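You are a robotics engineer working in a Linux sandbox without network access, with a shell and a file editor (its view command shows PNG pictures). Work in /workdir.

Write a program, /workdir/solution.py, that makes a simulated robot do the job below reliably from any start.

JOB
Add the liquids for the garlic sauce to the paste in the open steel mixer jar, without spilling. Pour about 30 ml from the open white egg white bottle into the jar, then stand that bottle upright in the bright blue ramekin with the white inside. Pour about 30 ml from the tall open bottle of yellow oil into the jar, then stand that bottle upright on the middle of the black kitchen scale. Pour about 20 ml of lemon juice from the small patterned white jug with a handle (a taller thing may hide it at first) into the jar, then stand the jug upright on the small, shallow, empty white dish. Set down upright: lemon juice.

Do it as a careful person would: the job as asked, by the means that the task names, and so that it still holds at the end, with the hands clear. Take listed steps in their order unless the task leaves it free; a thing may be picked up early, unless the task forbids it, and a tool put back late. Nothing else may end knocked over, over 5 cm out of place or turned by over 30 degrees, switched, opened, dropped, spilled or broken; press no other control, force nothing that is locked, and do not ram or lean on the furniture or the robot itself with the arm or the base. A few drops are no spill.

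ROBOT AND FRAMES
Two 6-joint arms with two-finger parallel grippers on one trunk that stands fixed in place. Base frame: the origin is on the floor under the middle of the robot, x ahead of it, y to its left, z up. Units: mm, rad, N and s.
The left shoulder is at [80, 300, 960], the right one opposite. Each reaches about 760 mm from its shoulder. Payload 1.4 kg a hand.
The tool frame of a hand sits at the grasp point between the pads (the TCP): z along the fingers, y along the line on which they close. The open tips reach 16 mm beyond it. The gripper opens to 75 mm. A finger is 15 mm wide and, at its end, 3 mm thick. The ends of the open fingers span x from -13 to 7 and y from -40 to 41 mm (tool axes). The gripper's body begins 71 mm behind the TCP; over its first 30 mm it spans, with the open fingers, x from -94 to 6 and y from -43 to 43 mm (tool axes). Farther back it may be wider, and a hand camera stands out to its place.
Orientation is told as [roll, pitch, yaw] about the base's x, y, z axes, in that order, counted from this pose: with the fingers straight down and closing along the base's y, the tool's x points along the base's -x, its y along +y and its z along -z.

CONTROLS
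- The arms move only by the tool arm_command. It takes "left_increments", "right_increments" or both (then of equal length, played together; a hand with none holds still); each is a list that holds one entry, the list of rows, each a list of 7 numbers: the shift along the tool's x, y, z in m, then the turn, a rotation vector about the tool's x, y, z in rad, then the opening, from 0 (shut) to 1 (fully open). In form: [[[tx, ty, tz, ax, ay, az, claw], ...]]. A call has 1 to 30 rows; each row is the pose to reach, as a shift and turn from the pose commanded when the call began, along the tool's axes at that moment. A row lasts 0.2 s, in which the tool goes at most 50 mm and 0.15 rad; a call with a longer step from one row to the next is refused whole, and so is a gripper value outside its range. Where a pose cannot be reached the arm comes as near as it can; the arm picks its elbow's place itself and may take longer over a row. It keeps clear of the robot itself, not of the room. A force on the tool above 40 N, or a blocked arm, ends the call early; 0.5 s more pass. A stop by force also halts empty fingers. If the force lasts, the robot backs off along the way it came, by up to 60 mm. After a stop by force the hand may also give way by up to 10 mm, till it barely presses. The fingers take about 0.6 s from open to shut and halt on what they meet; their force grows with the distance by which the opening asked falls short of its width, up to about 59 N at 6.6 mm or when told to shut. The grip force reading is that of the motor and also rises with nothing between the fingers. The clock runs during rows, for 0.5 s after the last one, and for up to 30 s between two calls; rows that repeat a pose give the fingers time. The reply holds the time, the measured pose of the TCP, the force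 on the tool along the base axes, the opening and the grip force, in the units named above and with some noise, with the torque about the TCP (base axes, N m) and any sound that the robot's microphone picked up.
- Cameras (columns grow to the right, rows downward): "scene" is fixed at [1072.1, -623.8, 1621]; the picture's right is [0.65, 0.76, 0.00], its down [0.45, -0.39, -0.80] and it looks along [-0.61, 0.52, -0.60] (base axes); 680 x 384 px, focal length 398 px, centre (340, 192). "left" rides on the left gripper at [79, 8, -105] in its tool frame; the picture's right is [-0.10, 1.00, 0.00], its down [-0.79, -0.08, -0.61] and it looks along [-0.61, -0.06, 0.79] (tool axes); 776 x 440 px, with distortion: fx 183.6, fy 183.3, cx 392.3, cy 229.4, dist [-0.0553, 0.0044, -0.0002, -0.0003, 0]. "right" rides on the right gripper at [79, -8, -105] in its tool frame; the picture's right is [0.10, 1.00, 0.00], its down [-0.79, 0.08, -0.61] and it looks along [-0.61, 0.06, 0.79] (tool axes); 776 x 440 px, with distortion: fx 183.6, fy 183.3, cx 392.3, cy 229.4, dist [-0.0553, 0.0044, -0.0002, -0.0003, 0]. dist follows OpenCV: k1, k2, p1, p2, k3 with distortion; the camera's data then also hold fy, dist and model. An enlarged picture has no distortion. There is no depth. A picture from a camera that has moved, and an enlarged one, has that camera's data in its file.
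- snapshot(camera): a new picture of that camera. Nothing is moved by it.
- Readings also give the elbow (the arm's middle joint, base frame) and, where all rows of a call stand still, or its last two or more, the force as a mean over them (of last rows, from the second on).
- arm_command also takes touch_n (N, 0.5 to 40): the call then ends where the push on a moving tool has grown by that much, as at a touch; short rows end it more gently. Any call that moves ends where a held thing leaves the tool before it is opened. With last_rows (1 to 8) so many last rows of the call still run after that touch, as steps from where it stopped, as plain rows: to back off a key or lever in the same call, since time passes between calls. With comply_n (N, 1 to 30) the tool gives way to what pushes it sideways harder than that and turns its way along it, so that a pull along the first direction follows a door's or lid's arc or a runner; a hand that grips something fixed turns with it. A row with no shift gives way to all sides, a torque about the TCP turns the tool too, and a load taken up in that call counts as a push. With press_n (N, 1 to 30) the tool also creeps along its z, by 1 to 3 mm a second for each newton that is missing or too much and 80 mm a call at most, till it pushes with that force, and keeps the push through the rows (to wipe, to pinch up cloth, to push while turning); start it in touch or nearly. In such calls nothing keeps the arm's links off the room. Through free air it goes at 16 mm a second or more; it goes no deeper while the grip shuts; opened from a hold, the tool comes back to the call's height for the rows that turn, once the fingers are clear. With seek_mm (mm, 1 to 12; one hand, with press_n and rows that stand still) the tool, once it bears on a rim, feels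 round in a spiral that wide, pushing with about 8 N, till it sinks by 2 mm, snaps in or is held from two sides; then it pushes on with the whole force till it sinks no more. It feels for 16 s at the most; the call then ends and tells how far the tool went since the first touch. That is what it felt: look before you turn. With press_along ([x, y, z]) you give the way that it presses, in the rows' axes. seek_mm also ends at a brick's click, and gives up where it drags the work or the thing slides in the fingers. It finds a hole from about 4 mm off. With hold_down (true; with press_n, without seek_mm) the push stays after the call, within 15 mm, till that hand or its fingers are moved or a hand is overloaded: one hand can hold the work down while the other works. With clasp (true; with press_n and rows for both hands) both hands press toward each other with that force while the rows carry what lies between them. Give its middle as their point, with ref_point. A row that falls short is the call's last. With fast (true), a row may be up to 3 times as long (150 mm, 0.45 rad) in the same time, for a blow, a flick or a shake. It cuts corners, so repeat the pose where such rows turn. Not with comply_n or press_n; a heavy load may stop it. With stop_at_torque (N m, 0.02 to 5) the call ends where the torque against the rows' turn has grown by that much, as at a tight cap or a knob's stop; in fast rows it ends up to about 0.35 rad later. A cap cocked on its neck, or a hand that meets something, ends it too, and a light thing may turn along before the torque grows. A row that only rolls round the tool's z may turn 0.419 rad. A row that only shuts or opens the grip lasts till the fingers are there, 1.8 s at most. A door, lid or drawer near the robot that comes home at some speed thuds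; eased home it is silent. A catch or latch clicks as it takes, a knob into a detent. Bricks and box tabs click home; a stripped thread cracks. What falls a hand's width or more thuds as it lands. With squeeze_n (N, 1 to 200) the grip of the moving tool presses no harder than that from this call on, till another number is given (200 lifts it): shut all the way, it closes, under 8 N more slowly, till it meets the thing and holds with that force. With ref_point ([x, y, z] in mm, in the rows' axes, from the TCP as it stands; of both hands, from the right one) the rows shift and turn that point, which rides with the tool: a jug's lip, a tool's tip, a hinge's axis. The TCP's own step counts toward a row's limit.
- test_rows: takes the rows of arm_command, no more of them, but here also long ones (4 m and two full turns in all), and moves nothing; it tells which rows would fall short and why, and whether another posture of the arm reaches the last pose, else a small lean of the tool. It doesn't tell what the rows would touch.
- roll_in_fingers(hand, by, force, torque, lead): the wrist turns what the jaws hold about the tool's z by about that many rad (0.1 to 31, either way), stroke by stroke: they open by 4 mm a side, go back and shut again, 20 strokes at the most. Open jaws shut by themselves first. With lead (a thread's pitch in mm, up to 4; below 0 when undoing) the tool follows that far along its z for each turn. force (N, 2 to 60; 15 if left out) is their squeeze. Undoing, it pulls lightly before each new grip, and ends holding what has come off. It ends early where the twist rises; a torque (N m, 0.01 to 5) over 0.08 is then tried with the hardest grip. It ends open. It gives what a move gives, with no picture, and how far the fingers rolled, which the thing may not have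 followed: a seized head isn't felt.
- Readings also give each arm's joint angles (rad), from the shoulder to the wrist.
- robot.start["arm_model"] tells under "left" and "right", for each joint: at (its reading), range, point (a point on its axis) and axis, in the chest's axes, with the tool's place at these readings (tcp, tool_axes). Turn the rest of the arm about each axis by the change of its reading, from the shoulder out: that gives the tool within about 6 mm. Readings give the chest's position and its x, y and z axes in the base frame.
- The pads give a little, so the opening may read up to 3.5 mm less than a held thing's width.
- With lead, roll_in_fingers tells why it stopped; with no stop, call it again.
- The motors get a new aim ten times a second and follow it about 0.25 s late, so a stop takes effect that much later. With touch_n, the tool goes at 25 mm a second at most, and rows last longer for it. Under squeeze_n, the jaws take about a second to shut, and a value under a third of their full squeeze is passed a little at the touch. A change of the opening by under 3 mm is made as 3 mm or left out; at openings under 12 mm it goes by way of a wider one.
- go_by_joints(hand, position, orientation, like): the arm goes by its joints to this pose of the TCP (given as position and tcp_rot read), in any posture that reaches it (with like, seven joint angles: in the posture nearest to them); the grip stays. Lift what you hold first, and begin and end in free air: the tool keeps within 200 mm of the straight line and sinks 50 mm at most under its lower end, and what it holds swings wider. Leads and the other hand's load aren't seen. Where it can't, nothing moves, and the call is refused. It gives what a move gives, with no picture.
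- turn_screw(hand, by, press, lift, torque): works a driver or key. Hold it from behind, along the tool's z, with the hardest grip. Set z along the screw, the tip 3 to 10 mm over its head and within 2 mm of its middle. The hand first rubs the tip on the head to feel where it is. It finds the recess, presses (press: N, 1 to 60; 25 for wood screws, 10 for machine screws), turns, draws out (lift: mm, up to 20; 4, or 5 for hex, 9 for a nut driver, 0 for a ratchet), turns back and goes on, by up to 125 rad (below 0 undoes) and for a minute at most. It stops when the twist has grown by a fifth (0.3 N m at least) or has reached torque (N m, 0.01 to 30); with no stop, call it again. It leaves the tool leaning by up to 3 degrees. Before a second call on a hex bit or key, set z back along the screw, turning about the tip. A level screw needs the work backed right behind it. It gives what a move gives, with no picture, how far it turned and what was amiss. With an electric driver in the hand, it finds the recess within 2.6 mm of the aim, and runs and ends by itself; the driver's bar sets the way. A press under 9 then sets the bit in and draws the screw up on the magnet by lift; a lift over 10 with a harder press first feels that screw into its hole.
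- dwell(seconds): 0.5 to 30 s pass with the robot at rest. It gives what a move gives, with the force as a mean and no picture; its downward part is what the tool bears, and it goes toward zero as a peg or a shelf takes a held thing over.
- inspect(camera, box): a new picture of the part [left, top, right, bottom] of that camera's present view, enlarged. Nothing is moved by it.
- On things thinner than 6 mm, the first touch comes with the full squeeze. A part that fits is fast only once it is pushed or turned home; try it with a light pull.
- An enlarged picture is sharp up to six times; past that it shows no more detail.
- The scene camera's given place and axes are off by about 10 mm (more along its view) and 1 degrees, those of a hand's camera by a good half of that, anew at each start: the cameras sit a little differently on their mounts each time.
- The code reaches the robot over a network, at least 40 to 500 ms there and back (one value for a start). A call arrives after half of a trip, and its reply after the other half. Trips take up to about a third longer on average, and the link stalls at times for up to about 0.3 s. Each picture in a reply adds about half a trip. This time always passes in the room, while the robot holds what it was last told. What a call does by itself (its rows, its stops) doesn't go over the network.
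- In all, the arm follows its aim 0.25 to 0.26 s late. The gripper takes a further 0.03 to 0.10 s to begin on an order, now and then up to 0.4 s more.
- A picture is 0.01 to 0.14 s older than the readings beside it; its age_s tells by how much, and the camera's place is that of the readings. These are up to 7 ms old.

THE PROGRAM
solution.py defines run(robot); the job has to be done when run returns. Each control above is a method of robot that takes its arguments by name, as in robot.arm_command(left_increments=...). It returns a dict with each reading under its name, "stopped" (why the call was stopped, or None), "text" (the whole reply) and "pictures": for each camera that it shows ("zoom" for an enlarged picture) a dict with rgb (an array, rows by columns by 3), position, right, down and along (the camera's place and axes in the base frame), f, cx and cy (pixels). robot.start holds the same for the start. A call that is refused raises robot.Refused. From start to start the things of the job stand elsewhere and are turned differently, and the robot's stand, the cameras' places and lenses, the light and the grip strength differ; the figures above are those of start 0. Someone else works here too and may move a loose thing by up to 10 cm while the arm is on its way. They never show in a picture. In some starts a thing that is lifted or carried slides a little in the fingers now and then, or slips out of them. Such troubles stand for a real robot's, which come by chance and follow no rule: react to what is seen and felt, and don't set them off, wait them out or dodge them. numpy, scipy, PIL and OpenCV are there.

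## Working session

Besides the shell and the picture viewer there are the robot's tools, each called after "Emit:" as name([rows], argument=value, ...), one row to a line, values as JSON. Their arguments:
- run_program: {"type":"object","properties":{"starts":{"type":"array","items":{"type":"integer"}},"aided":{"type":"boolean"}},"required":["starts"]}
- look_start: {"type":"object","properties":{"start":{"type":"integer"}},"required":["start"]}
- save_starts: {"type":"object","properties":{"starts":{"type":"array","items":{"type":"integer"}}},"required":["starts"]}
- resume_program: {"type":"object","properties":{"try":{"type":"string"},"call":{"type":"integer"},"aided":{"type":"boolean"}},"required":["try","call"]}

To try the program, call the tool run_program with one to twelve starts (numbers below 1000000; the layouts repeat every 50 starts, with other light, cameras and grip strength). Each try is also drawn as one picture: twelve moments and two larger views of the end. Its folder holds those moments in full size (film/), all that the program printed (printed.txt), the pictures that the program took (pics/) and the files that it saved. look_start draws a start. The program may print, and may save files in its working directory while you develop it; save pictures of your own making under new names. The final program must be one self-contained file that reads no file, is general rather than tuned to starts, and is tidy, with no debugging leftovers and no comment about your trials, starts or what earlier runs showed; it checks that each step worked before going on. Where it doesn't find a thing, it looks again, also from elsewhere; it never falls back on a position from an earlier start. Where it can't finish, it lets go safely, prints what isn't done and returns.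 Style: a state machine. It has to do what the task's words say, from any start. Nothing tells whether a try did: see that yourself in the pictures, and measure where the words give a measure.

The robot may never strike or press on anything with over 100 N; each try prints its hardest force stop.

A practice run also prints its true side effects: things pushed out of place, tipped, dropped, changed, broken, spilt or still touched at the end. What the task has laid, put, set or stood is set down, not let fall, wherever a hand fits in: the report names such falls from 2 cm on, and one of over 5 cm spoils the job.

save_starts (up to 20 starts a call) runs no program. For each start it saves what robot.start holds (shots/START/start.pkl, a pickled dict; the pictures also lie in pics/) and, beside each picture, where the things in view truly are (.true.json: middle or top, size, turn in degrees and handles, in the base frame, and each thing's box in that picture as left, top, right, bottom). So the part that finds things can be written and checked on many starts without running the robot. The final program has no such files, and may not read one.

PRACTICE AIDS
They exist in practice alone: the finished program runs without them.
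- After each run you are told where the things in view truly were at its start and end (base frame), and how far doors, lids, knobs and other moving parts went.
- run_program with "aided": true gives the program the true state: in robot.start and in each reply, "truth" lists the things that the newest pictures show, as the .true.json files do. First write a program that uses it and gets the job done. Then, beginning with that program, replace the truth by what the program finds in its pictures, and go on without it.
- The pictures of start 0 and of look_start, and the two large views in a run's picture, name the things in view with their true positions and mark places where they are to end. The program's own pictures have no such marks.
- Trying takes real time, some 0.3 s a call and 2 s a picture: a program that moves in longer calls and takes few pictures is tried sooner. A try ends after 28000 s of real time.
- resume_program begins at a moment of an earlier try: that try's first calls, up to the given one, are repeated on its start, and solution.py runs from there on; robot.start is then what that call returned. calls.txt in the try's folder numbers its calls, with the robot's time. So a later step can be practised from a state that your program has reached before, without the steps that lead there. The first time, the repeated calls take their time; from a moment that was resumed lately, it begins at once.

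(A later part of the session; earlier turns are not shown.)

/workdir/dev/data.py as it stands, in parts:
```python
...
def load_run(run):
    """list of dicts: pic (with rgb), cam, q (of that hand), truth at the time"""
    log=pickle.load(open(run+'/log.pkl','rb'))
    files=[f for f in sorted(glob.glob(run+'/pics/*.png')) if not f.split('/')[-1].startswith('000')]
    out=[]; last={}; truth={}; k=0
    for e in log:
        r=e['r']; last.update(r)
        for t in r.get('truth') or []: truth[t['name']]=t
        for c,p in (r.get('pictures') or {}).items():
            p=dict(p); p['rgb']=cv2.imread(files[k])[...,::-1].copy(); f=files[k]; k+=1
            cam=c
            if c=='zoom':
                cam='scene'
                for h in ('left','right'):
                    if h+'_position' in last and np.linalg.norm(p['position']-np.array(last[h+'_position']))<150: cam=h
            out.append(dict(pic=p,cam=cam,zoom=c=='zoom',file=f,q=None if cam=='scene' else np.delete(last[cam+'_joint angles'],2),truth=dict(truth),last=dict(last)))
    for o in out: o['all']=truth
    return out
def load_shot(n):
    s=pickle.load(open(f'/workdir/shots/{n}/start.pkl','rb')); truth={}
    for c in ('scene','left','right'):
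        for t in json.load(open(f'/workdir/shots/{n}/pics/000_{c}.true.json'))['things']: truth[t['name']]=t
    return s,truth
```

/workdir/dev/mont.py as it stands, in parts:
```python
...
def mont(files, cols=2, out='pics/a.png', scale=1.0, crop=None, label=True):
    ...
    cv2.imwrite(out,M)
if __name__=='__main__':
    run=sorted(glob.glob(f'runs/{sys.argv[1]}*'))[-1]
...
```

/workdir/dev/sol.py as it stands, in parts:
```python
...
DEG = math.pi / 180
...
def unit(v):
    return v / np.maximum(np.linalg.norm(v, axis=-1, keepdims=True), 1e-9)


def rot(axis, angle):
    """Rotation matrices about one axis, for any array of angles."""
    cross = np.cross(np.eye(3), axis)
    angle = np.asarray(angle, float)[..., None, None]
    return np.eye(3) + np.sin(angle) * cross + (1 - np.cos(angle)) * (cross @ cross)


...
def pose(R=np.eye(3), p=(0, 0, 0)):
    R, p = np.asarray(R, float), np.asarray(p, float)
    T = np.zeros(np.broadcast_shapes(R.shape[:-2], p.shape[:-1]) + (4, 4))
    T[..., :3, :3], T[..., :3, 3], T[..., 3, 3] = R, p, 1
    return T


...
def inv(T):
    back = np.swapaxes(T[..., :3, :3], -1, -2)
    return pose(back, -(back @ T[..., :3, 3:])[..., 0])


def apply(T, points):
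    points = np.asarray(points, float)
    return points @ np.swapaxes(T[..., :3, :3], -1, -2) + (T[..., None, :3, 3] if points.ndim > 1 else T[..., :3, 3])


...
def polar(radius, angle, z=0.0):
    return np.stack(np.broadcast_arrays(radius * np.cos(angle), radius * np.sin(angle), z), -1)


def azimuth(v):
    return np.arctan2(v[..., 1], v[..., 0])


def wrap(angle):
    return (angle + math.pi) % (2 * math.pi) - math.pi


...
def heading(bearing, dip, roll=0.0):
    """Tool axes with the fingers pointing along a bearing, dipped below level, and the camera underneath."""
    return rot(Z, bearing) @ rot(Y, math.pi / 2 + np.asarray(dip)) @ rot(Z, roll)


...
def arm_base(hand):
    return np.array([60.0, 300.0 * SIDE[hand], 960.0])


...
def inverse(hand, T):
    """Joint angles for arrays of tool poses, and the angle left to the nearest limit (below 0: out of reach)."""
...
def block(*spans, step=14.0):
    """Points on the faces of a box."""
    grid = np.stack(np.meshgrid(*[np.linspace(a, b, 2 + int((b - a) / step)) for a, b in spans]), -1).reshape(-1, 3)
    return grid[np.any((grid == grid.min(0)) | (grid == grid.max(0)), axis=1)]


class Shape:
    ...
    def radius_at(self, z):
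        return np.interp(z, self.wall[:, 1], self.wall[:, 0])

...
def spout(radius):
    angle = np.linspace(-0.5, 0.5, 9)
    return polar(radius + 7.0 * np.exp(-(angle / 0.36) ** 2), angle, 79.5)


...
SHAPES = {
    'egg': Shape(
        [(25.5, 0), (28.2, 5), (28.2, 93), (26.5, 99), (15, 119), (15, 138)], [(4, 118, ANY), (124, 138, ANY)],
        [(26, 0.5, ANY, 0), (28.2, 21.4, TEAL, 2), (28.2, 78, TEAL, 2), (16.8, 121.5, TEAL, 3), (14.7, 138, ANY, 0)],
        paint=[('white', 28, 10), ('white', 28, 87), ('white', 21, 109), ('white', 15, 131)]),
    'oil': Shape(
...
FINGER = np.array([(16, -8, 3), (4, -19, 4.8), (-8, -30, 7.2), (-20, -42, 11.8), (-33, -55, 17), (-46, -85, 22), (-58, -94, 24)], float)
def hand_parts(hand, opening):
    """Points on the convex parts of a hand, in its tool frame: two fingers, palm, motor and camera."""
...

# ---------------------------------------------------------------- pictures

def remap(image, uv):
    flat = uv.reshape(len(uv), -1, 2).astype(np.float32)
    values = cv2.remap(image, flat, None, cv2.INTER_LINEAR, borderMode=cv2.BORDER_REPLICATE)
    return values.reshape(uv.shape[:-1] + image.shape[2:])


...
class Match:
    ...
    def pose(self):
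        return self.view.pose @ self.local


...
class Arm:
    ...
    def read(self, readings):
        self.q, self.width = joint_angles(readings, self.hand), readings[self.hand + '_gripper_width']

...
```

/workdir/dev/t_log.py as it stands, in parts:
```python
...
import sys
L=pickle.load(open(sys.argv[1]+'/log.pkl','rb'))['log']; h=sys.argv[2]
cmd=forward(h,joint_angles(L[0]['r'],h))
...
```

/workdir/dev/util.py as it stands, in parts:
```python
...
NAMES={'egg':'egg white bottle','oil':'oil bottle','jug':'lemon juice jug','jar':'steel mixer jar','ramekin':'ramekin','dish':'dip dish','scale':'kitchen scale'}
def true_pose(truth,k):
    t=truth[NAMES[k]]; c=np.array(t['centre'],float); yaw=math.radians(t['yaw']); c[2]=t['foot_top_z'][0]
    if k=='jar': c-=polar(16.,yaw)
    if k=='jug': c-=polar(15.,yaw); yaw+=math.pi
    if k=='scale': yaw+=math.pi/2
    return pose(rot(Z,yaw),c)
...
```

Emit:
run_program(starts=[0,24,13,9], aided=true)

```text
start 0: the program ran to its end; ended at 148 s after 124 calls; force stops 0; side effects: spilled 13 ml or g; something was spilt; picture: runs/018_start0/film.png
truly, at the start (base frame, mm): egg white bottle middle [506.0, 76.0, 969.0], turned -94.0 degrees; steel mixer jar middle [654.0, -20.0, 986.0], turned -180.0 degrees; ramekin middle [509.0, 238.0, 923.0], turned 171.0 degrees; oil bottle middle [620.0, -162.0, 1009.0], turned 151.0 degrees; kitchen scale pan top [598.0, -350.0, 918.0], turned -90.0 degrees; lemon juice jug middle [730.0, -225.0, 940.0], turned -90.0 degrees; dip dish middle [494.0, -175.0, 913.0], turned -171.0 degrees; kitchen scale tare button middle [494.0, -405.0, 919.0], slid to -0.0 (shut 0.0, open 2.0); kitchen scale middle [580.0, -350.0, 909.0], turned -90.0 degrees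; egg white bottle cap middle [550.0, 350.0, 908.0], turned -90.0 degrees; lid clip middle [510.0, 591.0, 918.0], turned to 0.0 degrees (shut 0.0, open 95.0); top drawer middle [689.0, -58.0, 779.0], slid to 0.0 (shut 0.0, open 475.0); lid clip middle [636.0, 534.0, 918.0], turned to 0.0 degrees (shut 0.0, open 95.0); salt pot middle [750.0, -515.0, 920.0], turned -90.0 degrees; domed lid middle [590.0, 600.0, 950.0], turned -90.0 degrees; small feed cap middle [590.0, 600.0, 1004.0], turned -90.0 degrees
truly, at the end (base frame, mm): egg white bottle middle [599.0, -353.0, 987.0], turned -141.0 degrees; steel mixer jar middle [654.0, -20.0, 986.0], turned -180.0 degrees; ramekin middle [509.0, 238.0, 923.0], turned 171.0 degrees; oil bottle middle [620.0, -162.0, 1009.0], turned 151.0 degrees; kitchen scale pan top [598.0, -350.0, 918.0], turned -90.0 degrees; lemon juice jug middle [730.0, -225.0, 940.0], turned -90.0 degrees; dip dish middle [494.0, -175.0, 913.0], turned -171.0 degrees; kitchen scale tare button middle [494.0, -405.0, 919.0], slid to -0.0 (shut 0.0, open 2.0); kitchen scale middle [580.0, -350.0, 909.0], turned -90.0 degrees; overload reset button middle [795.0, 89.0, 1032.0], slid to -0.0 (shut 0.0, open 3.0); speed dial middle [762.0, 103.0, 970.0], turned to 0.0 degrees (shut 0.0, open 120.0); drive coupler middle [850.0, 150.0, 1075.0], turned to -0.0 degrees (shut 0.0, open 360.0); salt pot middle [750.0, -515.0, 920.0], turned -90.0 degrees; mixer grinder middle [850.0, 150.0, 998.0], turned -90.0 degrees; egg white bottle cap middle [550.0, 350.0, 908.0], turned -90.0 degrees
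truly, parts that move: kitchen scale tare button slides from 0 (shut) to 2 (open) mm: -0 at the start, -0 to -0 on the way, -0 at the end; lid clip turns from 0 (shut) to 95 (open) degrees: 0 at the start, 0 to 0 on the way, 0 at the end; top drawer slides from 0 (shut) to 475 (open) mm: 0 at the start, 0 to 0 on the way, 0 at the end; lid clip turns from 0 (shut) to 95 (open) degrees: 0 at the start, 0 to 0 on the way, 0 at the end; speed dial turns from 0 (shut) to 120 (open) degrees: 0 at the start, 0 to 0 on the way, 0 at the end; overload reset button slides from 0 (shut) to 3 (open) mm: -0 at the start, -0 to -0 on the way, -0 at the end; drive coupler turns from 0 (shut) to 360 (open) degrees: -0 at the start, -0 to -0 on the way, -0 at the end; lid clip turns from 0 (shut) to 95 (open) degrees: 0 at the start, 0 to 0 on the way, 0 at the end
sim 147.5 real 728 MB 376

start 24: the program ran to its end; ended at 66 s after 33 calls; force stops 0; side effects: egg white bottle is still touched; picture: runs/018_start24/film.png
truly, at the start (base frame, mm): egg white bottle middle [558.0, 60.0, 969.0], turned 166.0 degrees; steel mixer jar middle [554.0, -70.0, 986.0], turned -180.0 degrees; ramekin middle [485.0, 205.0, 923.0], turned 119.0 degrees; oil bottle middle [552.0, -198.0, 1009.0], turned 175.0 degrees; kitchen scale pan top [498.0, -400.0, 918.0], turned -90.0 degrees; lemon juice jug middle [653.0, -285.0, 940.0], turned -95.0 degrees; dip dish middle [420.0, -248.0, 913.0], turned 5.0 degrees; egg white bottle cap middle [450.0, 300.0, 908.0], turned -90.0 degrees; kitchen scale tare button middle [394.0, -455.0, 919.0], slid to -0.0 (shut 0.0, open 2.0); kitchen scale middle [480.0, -400.0, 909.0], turned -90.0 degrees; lid clip middle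 [410.0, 541.0, 918.0], turned to 0.0 degrees (shut 0.0, open 95.0); lid clip middle [536.0, 484.0, 918.0], turned to 0.0 degrees (shut 0.0, open 95.0); domed lid middle [490.0, 550.0, 950.0], turned -90.0 degrees; small feed cap middle [490.0, 550.0, 1004.0], turned -90.0 degrees; top drawer middle [589.0, -108.0, 779.0], slid to 0.0 (shut 0.0, open 475.0); second drawer middle [589.0, -108.0, 635.0], slid to 0.0 (shut 0.0, open 475.0)
truly, at the end (base frame, mm): egg white bottle middle [547.0, 53.0, 1004.0], turned 172.0 degrees; steel mixer jar middle [554.0, -70.0, 986.0], turned -180.0 degrees; ramekin middle [485.0, 205.0, 923.0], turned 119.0 degrees; oil bottle middle [552.0, -198.0, 1009.0], turned 175.0 degrees; kitchen scale pan top [498.0, -400.0, 918.0], turned -90.0 degrees; lemon juice jug middle [653.0, -285.0, 940.0], turned -95.0 degrees; dip dish middle [420.0, -248.0, 913.0], turned 5.0 degrees; speed dial middle [662.0, 53.0, 970.0], turned to 0.0 degrees (shut 0.0, open 120.0); overload reset button middle [695.0, 39.0, 1032.0], slid to -0.0 (shut 0.0, open 3.0); mixer grinder middle [750.0, 100.0, 998.0], turned -90.0 degrees; drive coupler middle [750.0, 100.0, 1075.0], turned to -0.0 degrees (shut 0.0, open 360.0); brown kitchen towel middle [786.0, 136.0, 966.0], its own corners [[942.0, 22.0, 903.0], [640.0, 252.0, 903.0], [659.0, 78.0, 1031.0], [746.0, -6.0, 1002.0]], 40% lying open; top drawer middle [589.0, -108.0, 779.0], slid to 0.0 (shut 0.0, open 475.0); egg white bottle cap middle [450.0, 300.0, 908.0], turned -90.0 degrees; small feed cap middle [490.0, 550.0, 1004.0], turned -90.0 degrees; lid clip middle [410.0, 541.0, 918.0], turned to 0.0 degrees (shut 0.0, open 95.0)
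truly, parts that move: kitchen scale tare button slides from 0 (shut) to 2 (open) mm: -0 at the start, -0 to -0 on the way, -0 at the end; lid clip turns from 0 (shut) to 95 (open) degrees: 0 at the start, 0 to 0 on the way, 0 at the end; lid clip turns from 0 (shut) to 95 (open) degrees: 0 at the start, 0 to 0 on the way, 0 at the end; top drawer slides from 0 (shut) to 475 (open) mm: 0 at the start, 0 to 0 on the way, 0 at the end; second drawer slides from 0 (shut) to 475 (open) mm: 0 at the start, 0 to 0 on the way, 0 at the end; speed dial turns from 0 (shut) to 120 (open) degrees: 0 at the start, 0 to 0 on the way, 0 at the end; drive coupler turns from 0 (shut) to 360 (open) degrees: -0 at the start, -0 to -0 on the way, -0 at the end; overload reset button slides from 0 (shut) to 3 (open) mm: -0 at the start, -0 to -0 on the way, -0 at the end
ERROR Failed('no free way for the right hand')
sim 65.9 real 196 MB 364

start 13: the program ran to its end; ended at 195 s after 150 calls; force stops 0; side effects: none; picture: runs/018_start13/film.png
truly, at the start (base frame, mm): egg white bottle middle [571.0, 164.0, 969.0], turned 155.0 degrees; steel mixer jar middle [607.0, -2.0, 986.0], turned -3.0 degrees; ramekin middle [655.0, 343.0, 923.0], turned 94.0 degrees; oil bottle middle [622.0, -179.0, 1009.0], turned 140.0 degrees; kitchen scale pan top [598.0, -350.0, 918.0], turned -90.0 degrees; lemon juice jug middle [730.0, -225.0, 940.0], turned -90.0 degrees; dip dish middle [502.0, -169.0, 913.0], turned 96.0 degrees; egg white bottle cap middle [550.0, 350.0, 908.0], turned -90.0 degrees; kitchen scale middle [580.0, -350.0, 909.0], turned -90.0 degrees; lid clip middle [510.0, 591.0, 918.0], turned to 0.0 degrees (shut 0.0, open 95.0); lid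 clip middle [636.0, 534.0, 918.0], turned to 0.0 degrees (shut 0.0, open 95.0); domed lid middle [590.0, 600.0, 950.0], turned -90.0 degrees; small feed cap middle [590.0, 600.0, 1004.0], turned -90.0 degrees; top drawer middle [689.0, -58.0, 779.0], slid to 0.0 (shut 0.0, open 475.0); salt pot middle [750.0, -515.0, 920.0], turned -90.0 degrees; speed dial middle [762.0, 103.0, 970.0], turned to 0.0 degrees (shut 0.0, open 120.0)
truly, at the end (base frame, mm): egg white bottle middle [571.0, 164.0, 969.0], turned 155.0 degrees; steel mixer jar middle [607.0, -2.0, 986.0], turned -3.0 degrees; ramekin middle [655.0, 343.0, 923.0], turned 94.0 degrees; oil bottle middle [506.0, -166.0, 1017.0], turned 139.0 degrees; kitchen scale pan top [598.0, -350.0, 918.0], turned -90.0 degrees; lemon juice jug middle [612.0, -360.0, 958.0], turned -49.0 degrees; dip dish middle [503.0, -169.0, 913.0], turned 96.0 degrees; kitchen scale middle [580.0, -350.0, 909.0], turned -90.0 degrees; overload reset button middle [795.0, 89.0, 1032.0], slid to -0.0 (shut 0.0, open 3.0); speed dial middle [762.0, 103.0, 970.0], turned to 0.0 degrees (shut 0.0, open 120.0); drive coupler middle [850.0, 150.0, 1075.0], turned to -0.0 degrees (shut 0.0, open 360.0); egg white bottle cap middle [550.0, 350.0, 908.0], turned -90.0 degrees; salt pot middle [750.0, -515.0, 920.0], turned -90.0 degrees; mixer grinder middle [850.0, 150.0, 998.0], turned -90.0 degrees
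truly, parts that move: lid clip turns from 0 (shut) to 95 (open) degrees: 0 at the start, 0 to 0 on the way, 0 at the end; lid clip turns from 0 (shut) to 95 (open) degrees: 0 at the start, 0 to 0 on the way, 0 at the end; top drawer slides from 0 (shut) to 475 (open) mm: 0 at the start, 0 to 0 on the way, 0 at the end; speed dial turns from 0 (shut) to 120 (open) degrees: 0 at the start, 0 to 0 on the way, 0 at the end; kitchen scale tare button slides from 0 (shut) to 2 (open) mm: -0 at the start, -0 to -0 on the way, -0 at the end; overload reset button slides from 0 (shut) to 3 (open) mm: -0 at the start, -0 to -0 on the way, -0 at the end; lid clip turns from 0 (shut) to 95 (open) degrees: 0 at the start, 0 to 0 on the way, 0 at the end; drive coupler turns from 0 (shut) to 360 (open) degrees: -0 at the start, -0 to -0 on the way, -0 at the end
sim 194.0 real 1011 MB 374

start 9: the program ran to its end; ended at 85 s after 46 calls; force stops 0; side effects: lemon jug is still touched; picture: runs/018_start9/film.png
truly, at the start (base frame, mm): egg white bottle middle [390.0, 174.0, 969.0], turned -60.0 degrees; steel mixer jar middle [459.0, 19.0, 986.0], turned -175.0 degrees; ramekin middle [530.0, 264.0, 923.0], turned 166.0 degrees; oil bottle middle [527.0, -132.0, 1009.0], turned -89.0 degrees; kitchen scale pan top [498.0, -350.0, 918.0], turned -90.0 degrees; lemon juice jug middle [643.0, -205.0, 940.0], turned -97.0 degrees; dip dish middle [397.0, -173.0, 913.0], turned 44.0 degrees; kitchen scale tare button middle [394.0, -405.0, 919.0], slid to -0.0 (shut 0.0, open 2.0); egg white bottle cap middle [450.0, 350.0, 908.0], turned -90.0 degrees; kitchen scale middle [480.0, -350.0, 909.0], turned -90.0 degrees; lid clip middle [410.0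, 591.0, 918.0], turned to 0.0 degrees (shut 0.0, open 95.0); lid clip middle [536.0, 534.0, 918.0], turned to 0.0 degrees (shut 0.0, open 95.0); domed lid middle [490.0, 600.0, 950.0], turned -90.0 degrees; small feed cap middle [490.0, 600.0, 1004.0], turned -90.0 degrees; top drawer middle [589.0, -58.0, 779.0], slid to 0.0 (shut 0.0, open 475.0); salt pot middle [650.0, -515.0, 920.0], turned -90.0 degrees
truly, at the end (base frame, mm): egg white bottle middle [390.0, 174.0, 969.0], turned -60.0 degrees; steel mixer jar middle [459.0, 19.0, 986.0], turned -175.0 degrees; ramekin middle [530.0, 264.0, 923.0], turned 166.0 degrees; oil bottle middle [399.0, -170.0, 1018.0], turned -116.0 degrees; kitchen scale pan top [498.0, -350.0, 918.0], turned -90.0 degrees; lemon juice jug middle [645.0, -205.0, 940.0], turned -92.0 degrees; dip dish middle [397.0, -173.0, 913.0], turned 44.0 degrees; floral mug middle [811.0, -305.0, 940.0], turned -70.0 degrees; kitchen scale middle [480.0, -350.0, 909.0], turned -90.0 degrees; floral mug middle [887.0, -228.0, 940.0], turned 160.0 degrees; wire drying rack middle [892.0, -268.0, 949.0], turned -120.0 degrees; blue dot plastic beaker middle [911.0, -185.0, 1041.0], turned -90.0 degrees; egg white bottle cap middle [450.0, 350.0, 908.0], turned -90.0 degrees; overload reset button middle [695.0, 89.0, 1032.0], slid to -0.0 (shut 0.0, open 3.0); speed dial middle [662.0, 103.0, 970.0], turned to 0.0 degrees (shut 0.0, open 120.0); salt pot middle [650.0, -515.0, 920.0], turned -90.0 degrees
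truly, parts that move: kitchen scale tare button slides from 0 (shut) to 2 (open) mm: -0 at the start, -0 to -0 on the way, -0 at the end; lid clip turns from 0 (shut) to 95 (open) degrees: 0 at the start, 0 to 0 on the way, 0 at the end; lid clip turns from 0 (shut) to 95 (open) degrees: 0 at the start, 0 to 0 on the way, 0 at the end; top drawer slides from 0 (shut) to 475 (open) mm: 0 at the start, 0 to 0 on the way, 0 at the end; speed dial turns from 0 (shut) to 120 (open) degrees: 0 at the start, 0 to 0 on the way, 0 at the end; lid clip turns from 0 (shut) to 95 (open) degrees: 0 at the start, 0 to 0 on the way, 0 at the end; drive coupler turns from 0 (shut) to 360 (open) degrees: -0 at the start, -0 to -0 on the way, -0 at the end; overload reset button slides from 0 (shut) to 3 (open) mm: -0 at the start, -0 to -0 on the way, -0 at the end
ERROR Failed('not there')
sim 84.8 real 261 MB 365
```

```bash
cd /workdir && cat > dev/t_pour.py <<'E'
from util import *
import sys
def shots(run):
    d=pickle.load(open(run+'/log.pkl','rb')); E=d['extra']; files=sorted(glob.glob(run+'/pics/*.png')); files=[f for f in files if not f.split('/')[-1].startswith('000')]
    ns=[n for n,e in enumerate(d['log']) if n and e['r'].get('pictures') for _ in e['r']['pictures']]
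    for e in E: e['file']=files[ns.index(e['n'])]
    return E,d
def upright(e,rgb=None,half=50,top=35,bottom=-135,px=0.6,lip=None):
    """the vertical plane through the lip, facing the camera"""
    rgb=cv2.imread(e['file']) if rgb is None else rgb; lip=e['lip'] if lip is None else lip
    eye=e['pose'][:3,3]; side=unit(np.cross(lip-eye,Z))
    g=lip+np.arange(top,bottom,-px)[:,None,None]*Z+np.arange(-half,half,px)[None,:,None]*side
    loc=(g-eye)@e['pose'][:3,:3]; uv=e['centre']+e['focal']*loc[...,:2]/loc[...,2:]
    return remap(rgb,uv)
def true_tilt(e): return math.acos(e['vessel'][2,2])/DEG
if __name__=='__main__':
    E,d=shots(sys.argv[1]); sel=E[eval('slice(%s)'%sys.argv[2])]
    ims=[]
    for e in sel:
        im=upright(e,px=float(sys.argv[4]) if len(sys.argv)>4 else 0.7).copy(); cv2.putText(im,f"{true_tilt(e):.1f}",(2,12),0,0.45,(0,255,255),1); ims.append(im)
    mont(ims,int(sys.argv[3])); print(len(E),cv2.imread(E[0]['file']).shape)
E
python3 dev/t_pour.py runs/018_start0 0,40,1 11; python3 -c "
import sys; sys.path.insert(0,'dev')
from mont import *
mont(sorted(glob.glob('runs/018_*/w*.png')),4,'pics/b.png',label=False)"; tail -8 runs/018_start9/notes.txt | head -3; grep -v find runs/018_start9/notes.txt | sed -n '22,32p'
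```

```text
31 (443, 776, 3)
  File "/workdir/dev/harness.py", line 36, in main
    try: job.run()
         ~~~~~~~^^
 40 grip 10.41 [17.6 40. ]
 42 sight jug 0.47 1.00 [-0.5 -0.5  0.6 -0.3 -0.3  3.7]
 42 STATE reach_in 79.80
 46 sight jug 0.34 0.97 [ 0.4  0.7  1.3 -0.   0.  -5.1]
Traceback (most recent call last):
  File "/workdir/dev/harness.py", line 36, in main
    try: job.run()
         ~~~~~~~^^
  File "/workdir/dev/sol.py", line 1248, in run
    state = state()
  File "/workdir/dev/sol.py", line 1341, in reach_in
```

View /workdir/pics/a.png

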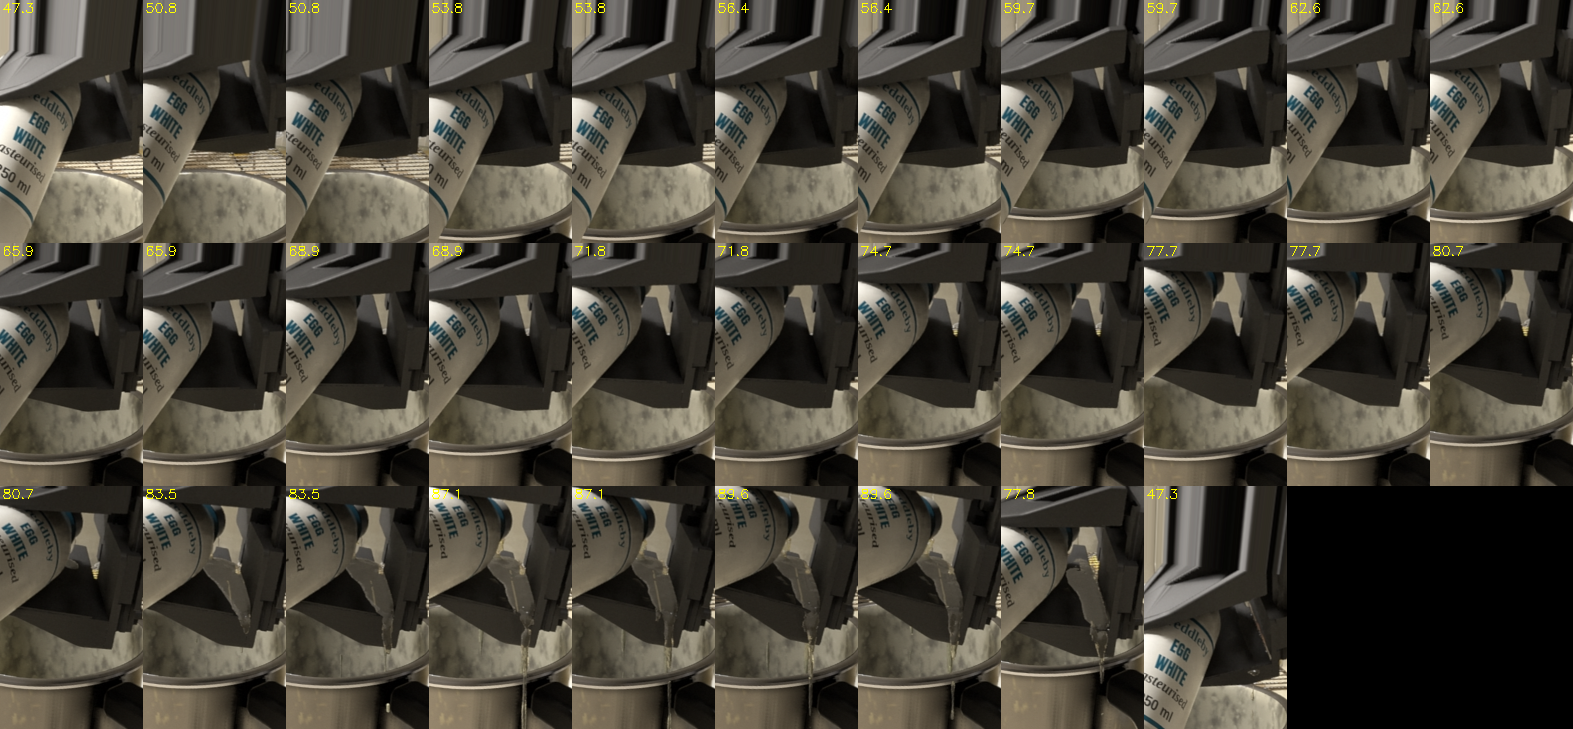

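View /workdir/pics/b.png

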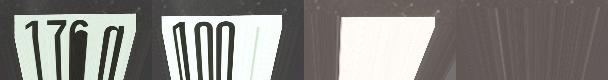

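```bash
cd /workdir && grep -E "grip|pour " runs/018_start0/notes.txt runs/018_start13/notes.txt; python3 dev/t_pour.py runs/018_start13 0,40,1 11
```

```text
runs/018_start0/notes.txt: 20 grip 26.45 [39.9 25. ]
runs/018_start0/notes.txt: 55 pour 11.75 -65.70 30 0
runs/018_start0/notes.txt: 58 STATE pour 100.20
runs/018_start13/notes.txt: 20 grip 25.00 [11.8 33. ]
runs/018_start13/notes.txt: 44 grip 9.06 [ 7.4 33. ]
runs/018_start13/notes.txt: 81 pour 17.13 119.01 15 0
runs/018_start13/notes.txt: 84 STATE pour 137.90
29 (443, 776, 3)
```

View /workdir/pics/a.png

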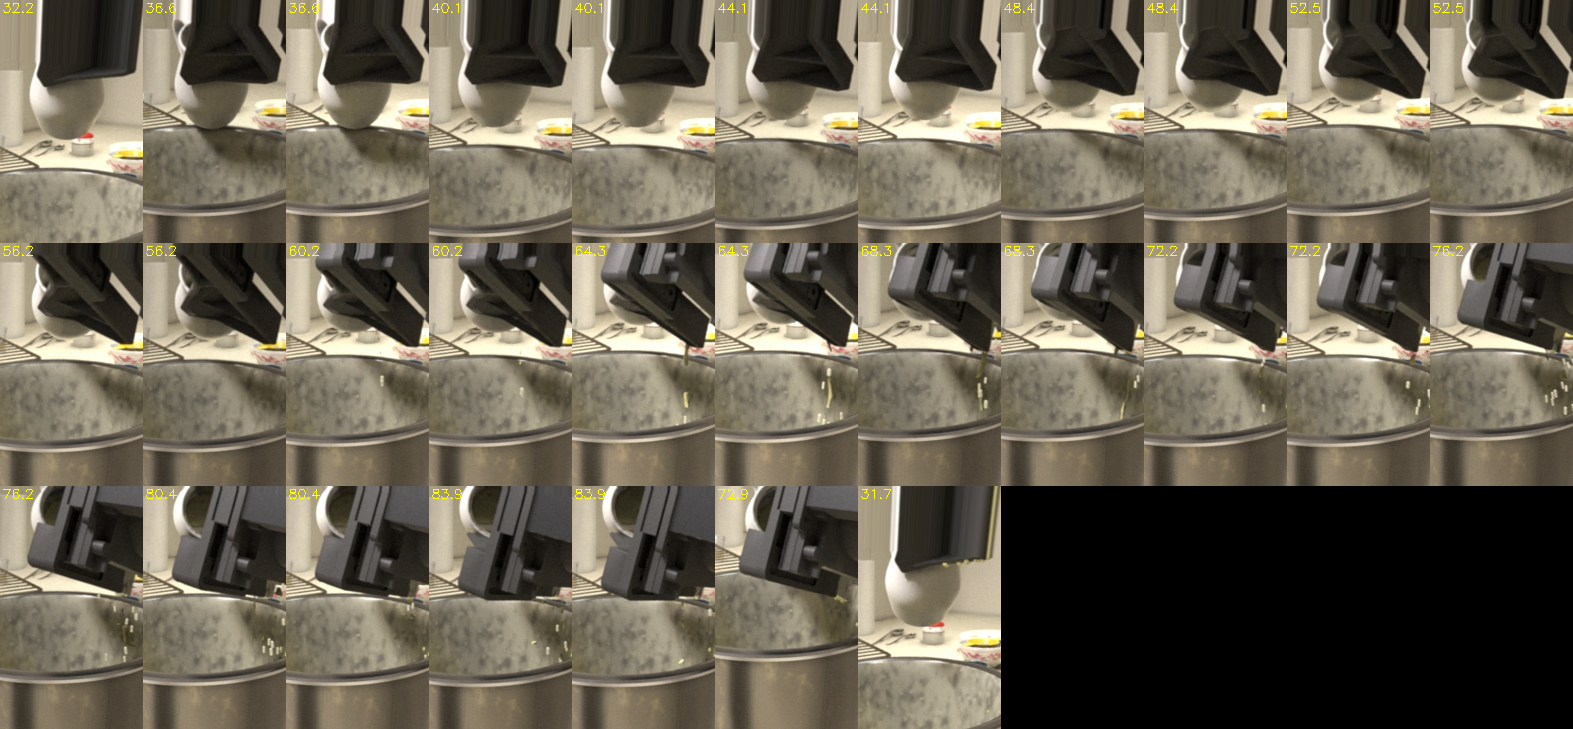

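```bash
cd /workdir
cat > /tmp/a.py <<'E'
import sys; sys.path.insert(0,'/workdir/dev')
from util import *
def dense(opening):
    z=np.arange(16,-59,-3.); b=np.interp(-z,-FINGER[:,0],FINGER[:,1]); t=np.interp(-z,-FINGER[:,0],FINGER[:,2])
    P=[(x,s*(opening/2+y),zz) for zz,bb,tt in zip(z,b,t) for y in np.linspace(0,tt,4) for x in np.linspace(7,bb,2+int((7-bb)/4)) for s in (1,-1)]
    return cKDTree(np.vstack([P,block((-95,7),(-43,43),(-87,-62),step=5),*hand_parts('right',opening)[3:]]))
def clear(tree,h,dip,rim,alpha,tilts,ahead=0):
    G=inv(pose(heading(0,dip*DEG),[-ahead,0,h])); d=polar(1.,alpha*DEG); lip=rim[np.argmax(rim@d)]; best=99
    for t in np.array(tilts)*DEG:
        g=d*math.sin(t)-Z*math.cos(t); o=d*math.cos(t)+Z*math.sin(t); s=np.arange(0,140,2.)[:,None]
        for v in (0,2.5): best=min(best,tree.query(apply(G,lip+s*g+v*np.sqrt(s)*o))[0].min())
    return best
A=np.arange(0,360,3)*DEG
for name,r,top,w,tl,grips in (('egg',13,138,55,(70,90),[(82,12),(78,16),(74,20),(70,25),(70,31),(70,38)]),('oil',12,218,61,(80,92),[(92,11),(92,18),(92,25),(92,33),(80,33),(80,41)])):
    tree=dense(w)
    for h,dip in grips: print(name,h,dip,[round(clear(tree,h,dip,polar(r,A,top),a,tl)) for a in (50,60,70,80,90,105)])
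tree=dense(49)
for h,dip in (61,45),(61,55),(66,45),(66,55),(66,65):
    for sp in 128,142,155,180,-30:
        rim=polar(23.5+7*np.exp(-(wrap(A-sp*DEG)/0.36)**2),A,80)
        print('jug',h,dip,'spout',sp,[round(clear(tree,h,dip,rim,a,(50,65,82))) for a in (135,145,155,165,180)],end=' | ')
    print()
E
python3 /tmp/a.py; cat > /tmp/b.py <<'E'
import sys; sys.path.insert(0,'/workdir/dev')
from util import *
for n in range(30):
    s,tr=load_shot(n)
    if NAMES['jug'] in tr:
        T=true_pose(tr,'jug'); d=T[:3,3]-arm_base('right'); print(n,round(np.hypot(*d[:2])),round(wrap(azimuth(-T[:3,0])-azimuth(d))/DEG),end=' | ')
E
python3 /tmp/b.py
```

```text
egg 82 12 [27, 24, 20, 15, 10, 1]
egg 78 16 [26, 23, 19, 15, 9, 1]
egg 74 20 [25, 22, 18, 13, 7, 1]
egg 70 25 [22, 19, 15, 10, 4, 1]
egg 70 31 [16, 12, 8, 3, 1, 1]
egg 70 38 [9, 5, 1, 0, 0, 1]
oil 92 11 [54, 52, 50, 46, 39, 27]
oil 92 18 [41, 39, 38, 34, 28, 16]
oil 92 25 [27, 26, 25, 23, 16, 9]
oil 92 33 [15, 14, 13, 10, 6, 1]
oil 80 33 [25, 24, 23, 20, 16, 9]
oil 80 41 [14, 13, 12, 10, 5, 7]
jug 61 45 spout 128 [1, 0, 0, 1, 2] | jug 61 45 spout 142 [1, 1, 1, 5, 11] | jug 61 45 spout 155 [1, 3, 7, 9, 7] | jug 61 45 spout 180 [4, 10, 12, 12, 2] | jug 61 45 spout -30 [0, 1, 6, 11, 2] | 
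jug 61 55 spout 128 [1, 1, 2, 4, 3] | jug 61 55 spout 142 [3, 5, 6, 8, 11] | jug 61 55 spout 155 [6, 9, 12, 12, 7] | jug 61 55 spout 180 [11, 16, 20, 21, 3] | jug 61 55 spout -30 [1, 4, 11, 17, 3] | 
jug 66 45 spout 128 [1, 0, 1, 3, 3] | jug 66 45 spout 142 [1, 2, 4, 6, 11] | jug 66 45 spout 155 [3, 6, 9, 11, 7] | jug 66 45 spout 180 [7, 13, 17, 17, 3] | jug 66 45 spout -30 [0, 2, 8, 15, 3] | 
jug 66 55 spout 128 [1, 2, 4, 5, 4] | jug 66 55 spout 142 [5, 7, 8, 9, 12] | jug 66 55 spout 155 [9, 11, 13, 14, 8] | jug 66 55 spout 180 [13, 18, 22, 24, 4] | jug 66 55 spout -30 [2, 6, 12, 18, 4] | 
jug 66 65 spout 128 [5, 6, 7, 8, 26] | jug 66 65 spout 142 [9, 11, 11, 13, 15] | jug 66 65 spout 155 [13, 15, 17, 17, 20] | jug 66 65 spout 180 [18, 23, 25, 27, 28] | jug 66 65 spout -30 [5, 10, 16, 20, 26] | 
0 676 -98 | 1 544 -95 | 2 577 -99 | 3 585 -97 | 4 577 -99 | 5 597 -102 | 6 588 77 | 7 603 77 | 8 573 74 | 9 595 -108 | 10 679 81 | 11 664 92 | 12 665 7 | 13 676 -98 | 14 577 -99 | 15 592 -94 | 16 676 -98 | 17 566 100 | 18 577 -99 | 19 579 -30 | 20 681 77 | 21 597 176 | 22 619 145 | 23 579 -86 | 24 595 -98 | 25 676 -98 | 26 587 82 | 27 667 74 | 28 673 82 | 29 584 -85 | 
```

```bash
cd /workdir && python3 - <<'E'
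s=open('/tmp/a.py').read(); s=s[:s.index("A=np.arange")]
s+='''
A=np.arange(0,360,3)*DEG
for h,dip in (66,20),(63,23),(58,26),(52,29),(46,32),(40,35),(66,27),(66,33):
    tree=dense(2*SHAPES['jug'].radius_at(h-6))
    print(h,dip,'cam',round(h-103*math.cos(dip*DEG)+106*math.sin(dip*DEG)),end=' ')
    for ahead in 0,6:
        print([round(clear(tree,h,dip,polar(23.,A,80),a,(50,65,80),ahead)) for a in (35,45,55,65,75)],end=' ')
    print('maxdip',[round(math.acos(math.cos(dip*DEG)*math.sin(a*DEG))/DEG) for a in (35,45,55,65,75)])
# reach of a pour: the largest radius of the lip from the arm base
for h,dip in (66,20),(58,26),(46,32):
  for a in (35,45,55,65,75):
    out=[]
    for lipz in 1100,1125:
        G=pose(heading(0,dip*DEG),[-6,0,h]); lip=polar(23.,a*DEG,80); t=np.linspace(45,80,6)*DEG; best=0,0
        for side in (1,):
          for b in np.arange(40,170,5)*DEG:
            ax=rot(Z,b)@rot(Y,t)@rot(Z,-a*DEG)
            for r in range(700,400,-5):
                T=pose(ax,arm_base('right')*[1,1,0]+[r,0,lipz]-ax@lip)@G
                if inverse('right',T)[1].min()>0.0: best=max(best,(r,round(b/DEG))); break
        out.append(best)
    print(h,dip,a,out,end=' | ')
  print()
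'''
open('/tmp/c.py','w').write(s)
E
python3 /tmp/c.py; python3 - <<'E'
import sys; sys.path.insert(0,'/workdir/dev')
from util import *
print([ [round(np.hypot(*(true_pose(load_shot(n)[1],'jar')[:2,3]-arm_base(h)[:2]))) for h in ('right','left')] for n in range(30)])
E
```

```text
66 20 cam 5 [11, 7, 3, 1, 0] [15, 12, 8, 3, 0] maxdip [57, 48, 40, 32, 25]
63 23 cam 10 [12, 8, 4, 0, 1] [17, 13, 9, 5, 1] maxdip [58, 49, 41, 33, 27]
58 26 cam 12 [14, 10, 6, 1, 0] [19, 15, 11, 6, 2] maxdip [59, 51, 43, 35, 30]
52 29 cam 13 [16, 12, 7, 2, 0] [21, 17, 13, 8, 3] maxdip [60, 52, 44, 38, 32]
46 32 cam 15 [18, 13, 9, 3, 1] [22, 18, 14, 9, 4] maxdip [61, 53, 46, 40, 35]
40 35 cam 16 [18, 14, 9, 3, 0] [22, 19, 14, 9, 4] maxdip [62, 55, 48, 42, 38]
66 27 cam 22 [11, 7, 2, 1, 0] [16, 12, 8, 3, 0] maxdip [59, 51, 43, 36, 31]
66 33 cam 37 [11, 7, 2, 1, 0] [15, 11, 7, 3, 1] maxdip [61, 54, 47, 41, 36]
66 20 35 [(500, 90), (470, 90)] | 66 20 45 [(545, 95), (520, 95)] | 66 20 55 [(590, 95), (570, 95)] | 66 20 65 [(630, 95), (610, 95)] | 66 20 75 [(660, 105), (645, 100)] | 
58 26 35 [(495, 90), (465, 90)] | 58 26 45 [(540, 90), (515, 90)] | 58 26 55 [(580, 90), (555, 95)] | 58 26 65 [(615, 95), (595, 100)] | 58 26 75 [(645, 105), (625, 110)] | 
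46 32 35 [(490, 90), (465, 90)] | 46 32 45 [(530, 95), (505, 95)] | 46 32 55 [(565, 100), (545, 95)] | 46 32 65 [(600, 105), (580, 105)] | 46 32 75 [(630, 110), (610, 110)] | 
[[671, 689], [539, 560], [582, 602], [575, 563], [582, 602], [560, 573], [582, 602], [582, 602], [582, 602], [524, 500], [656, 660], [671, 689], [671, 689], [609, 610], [582, 602], [582, 602], [657, 640], [607, 577], [521, 509], [576, 490], [671, 689], [484, 522], [636, 555], [582, 602], [559, 630], [657, 655], [590, 561], [671, 689], [671, 689], [582, 602]]
```

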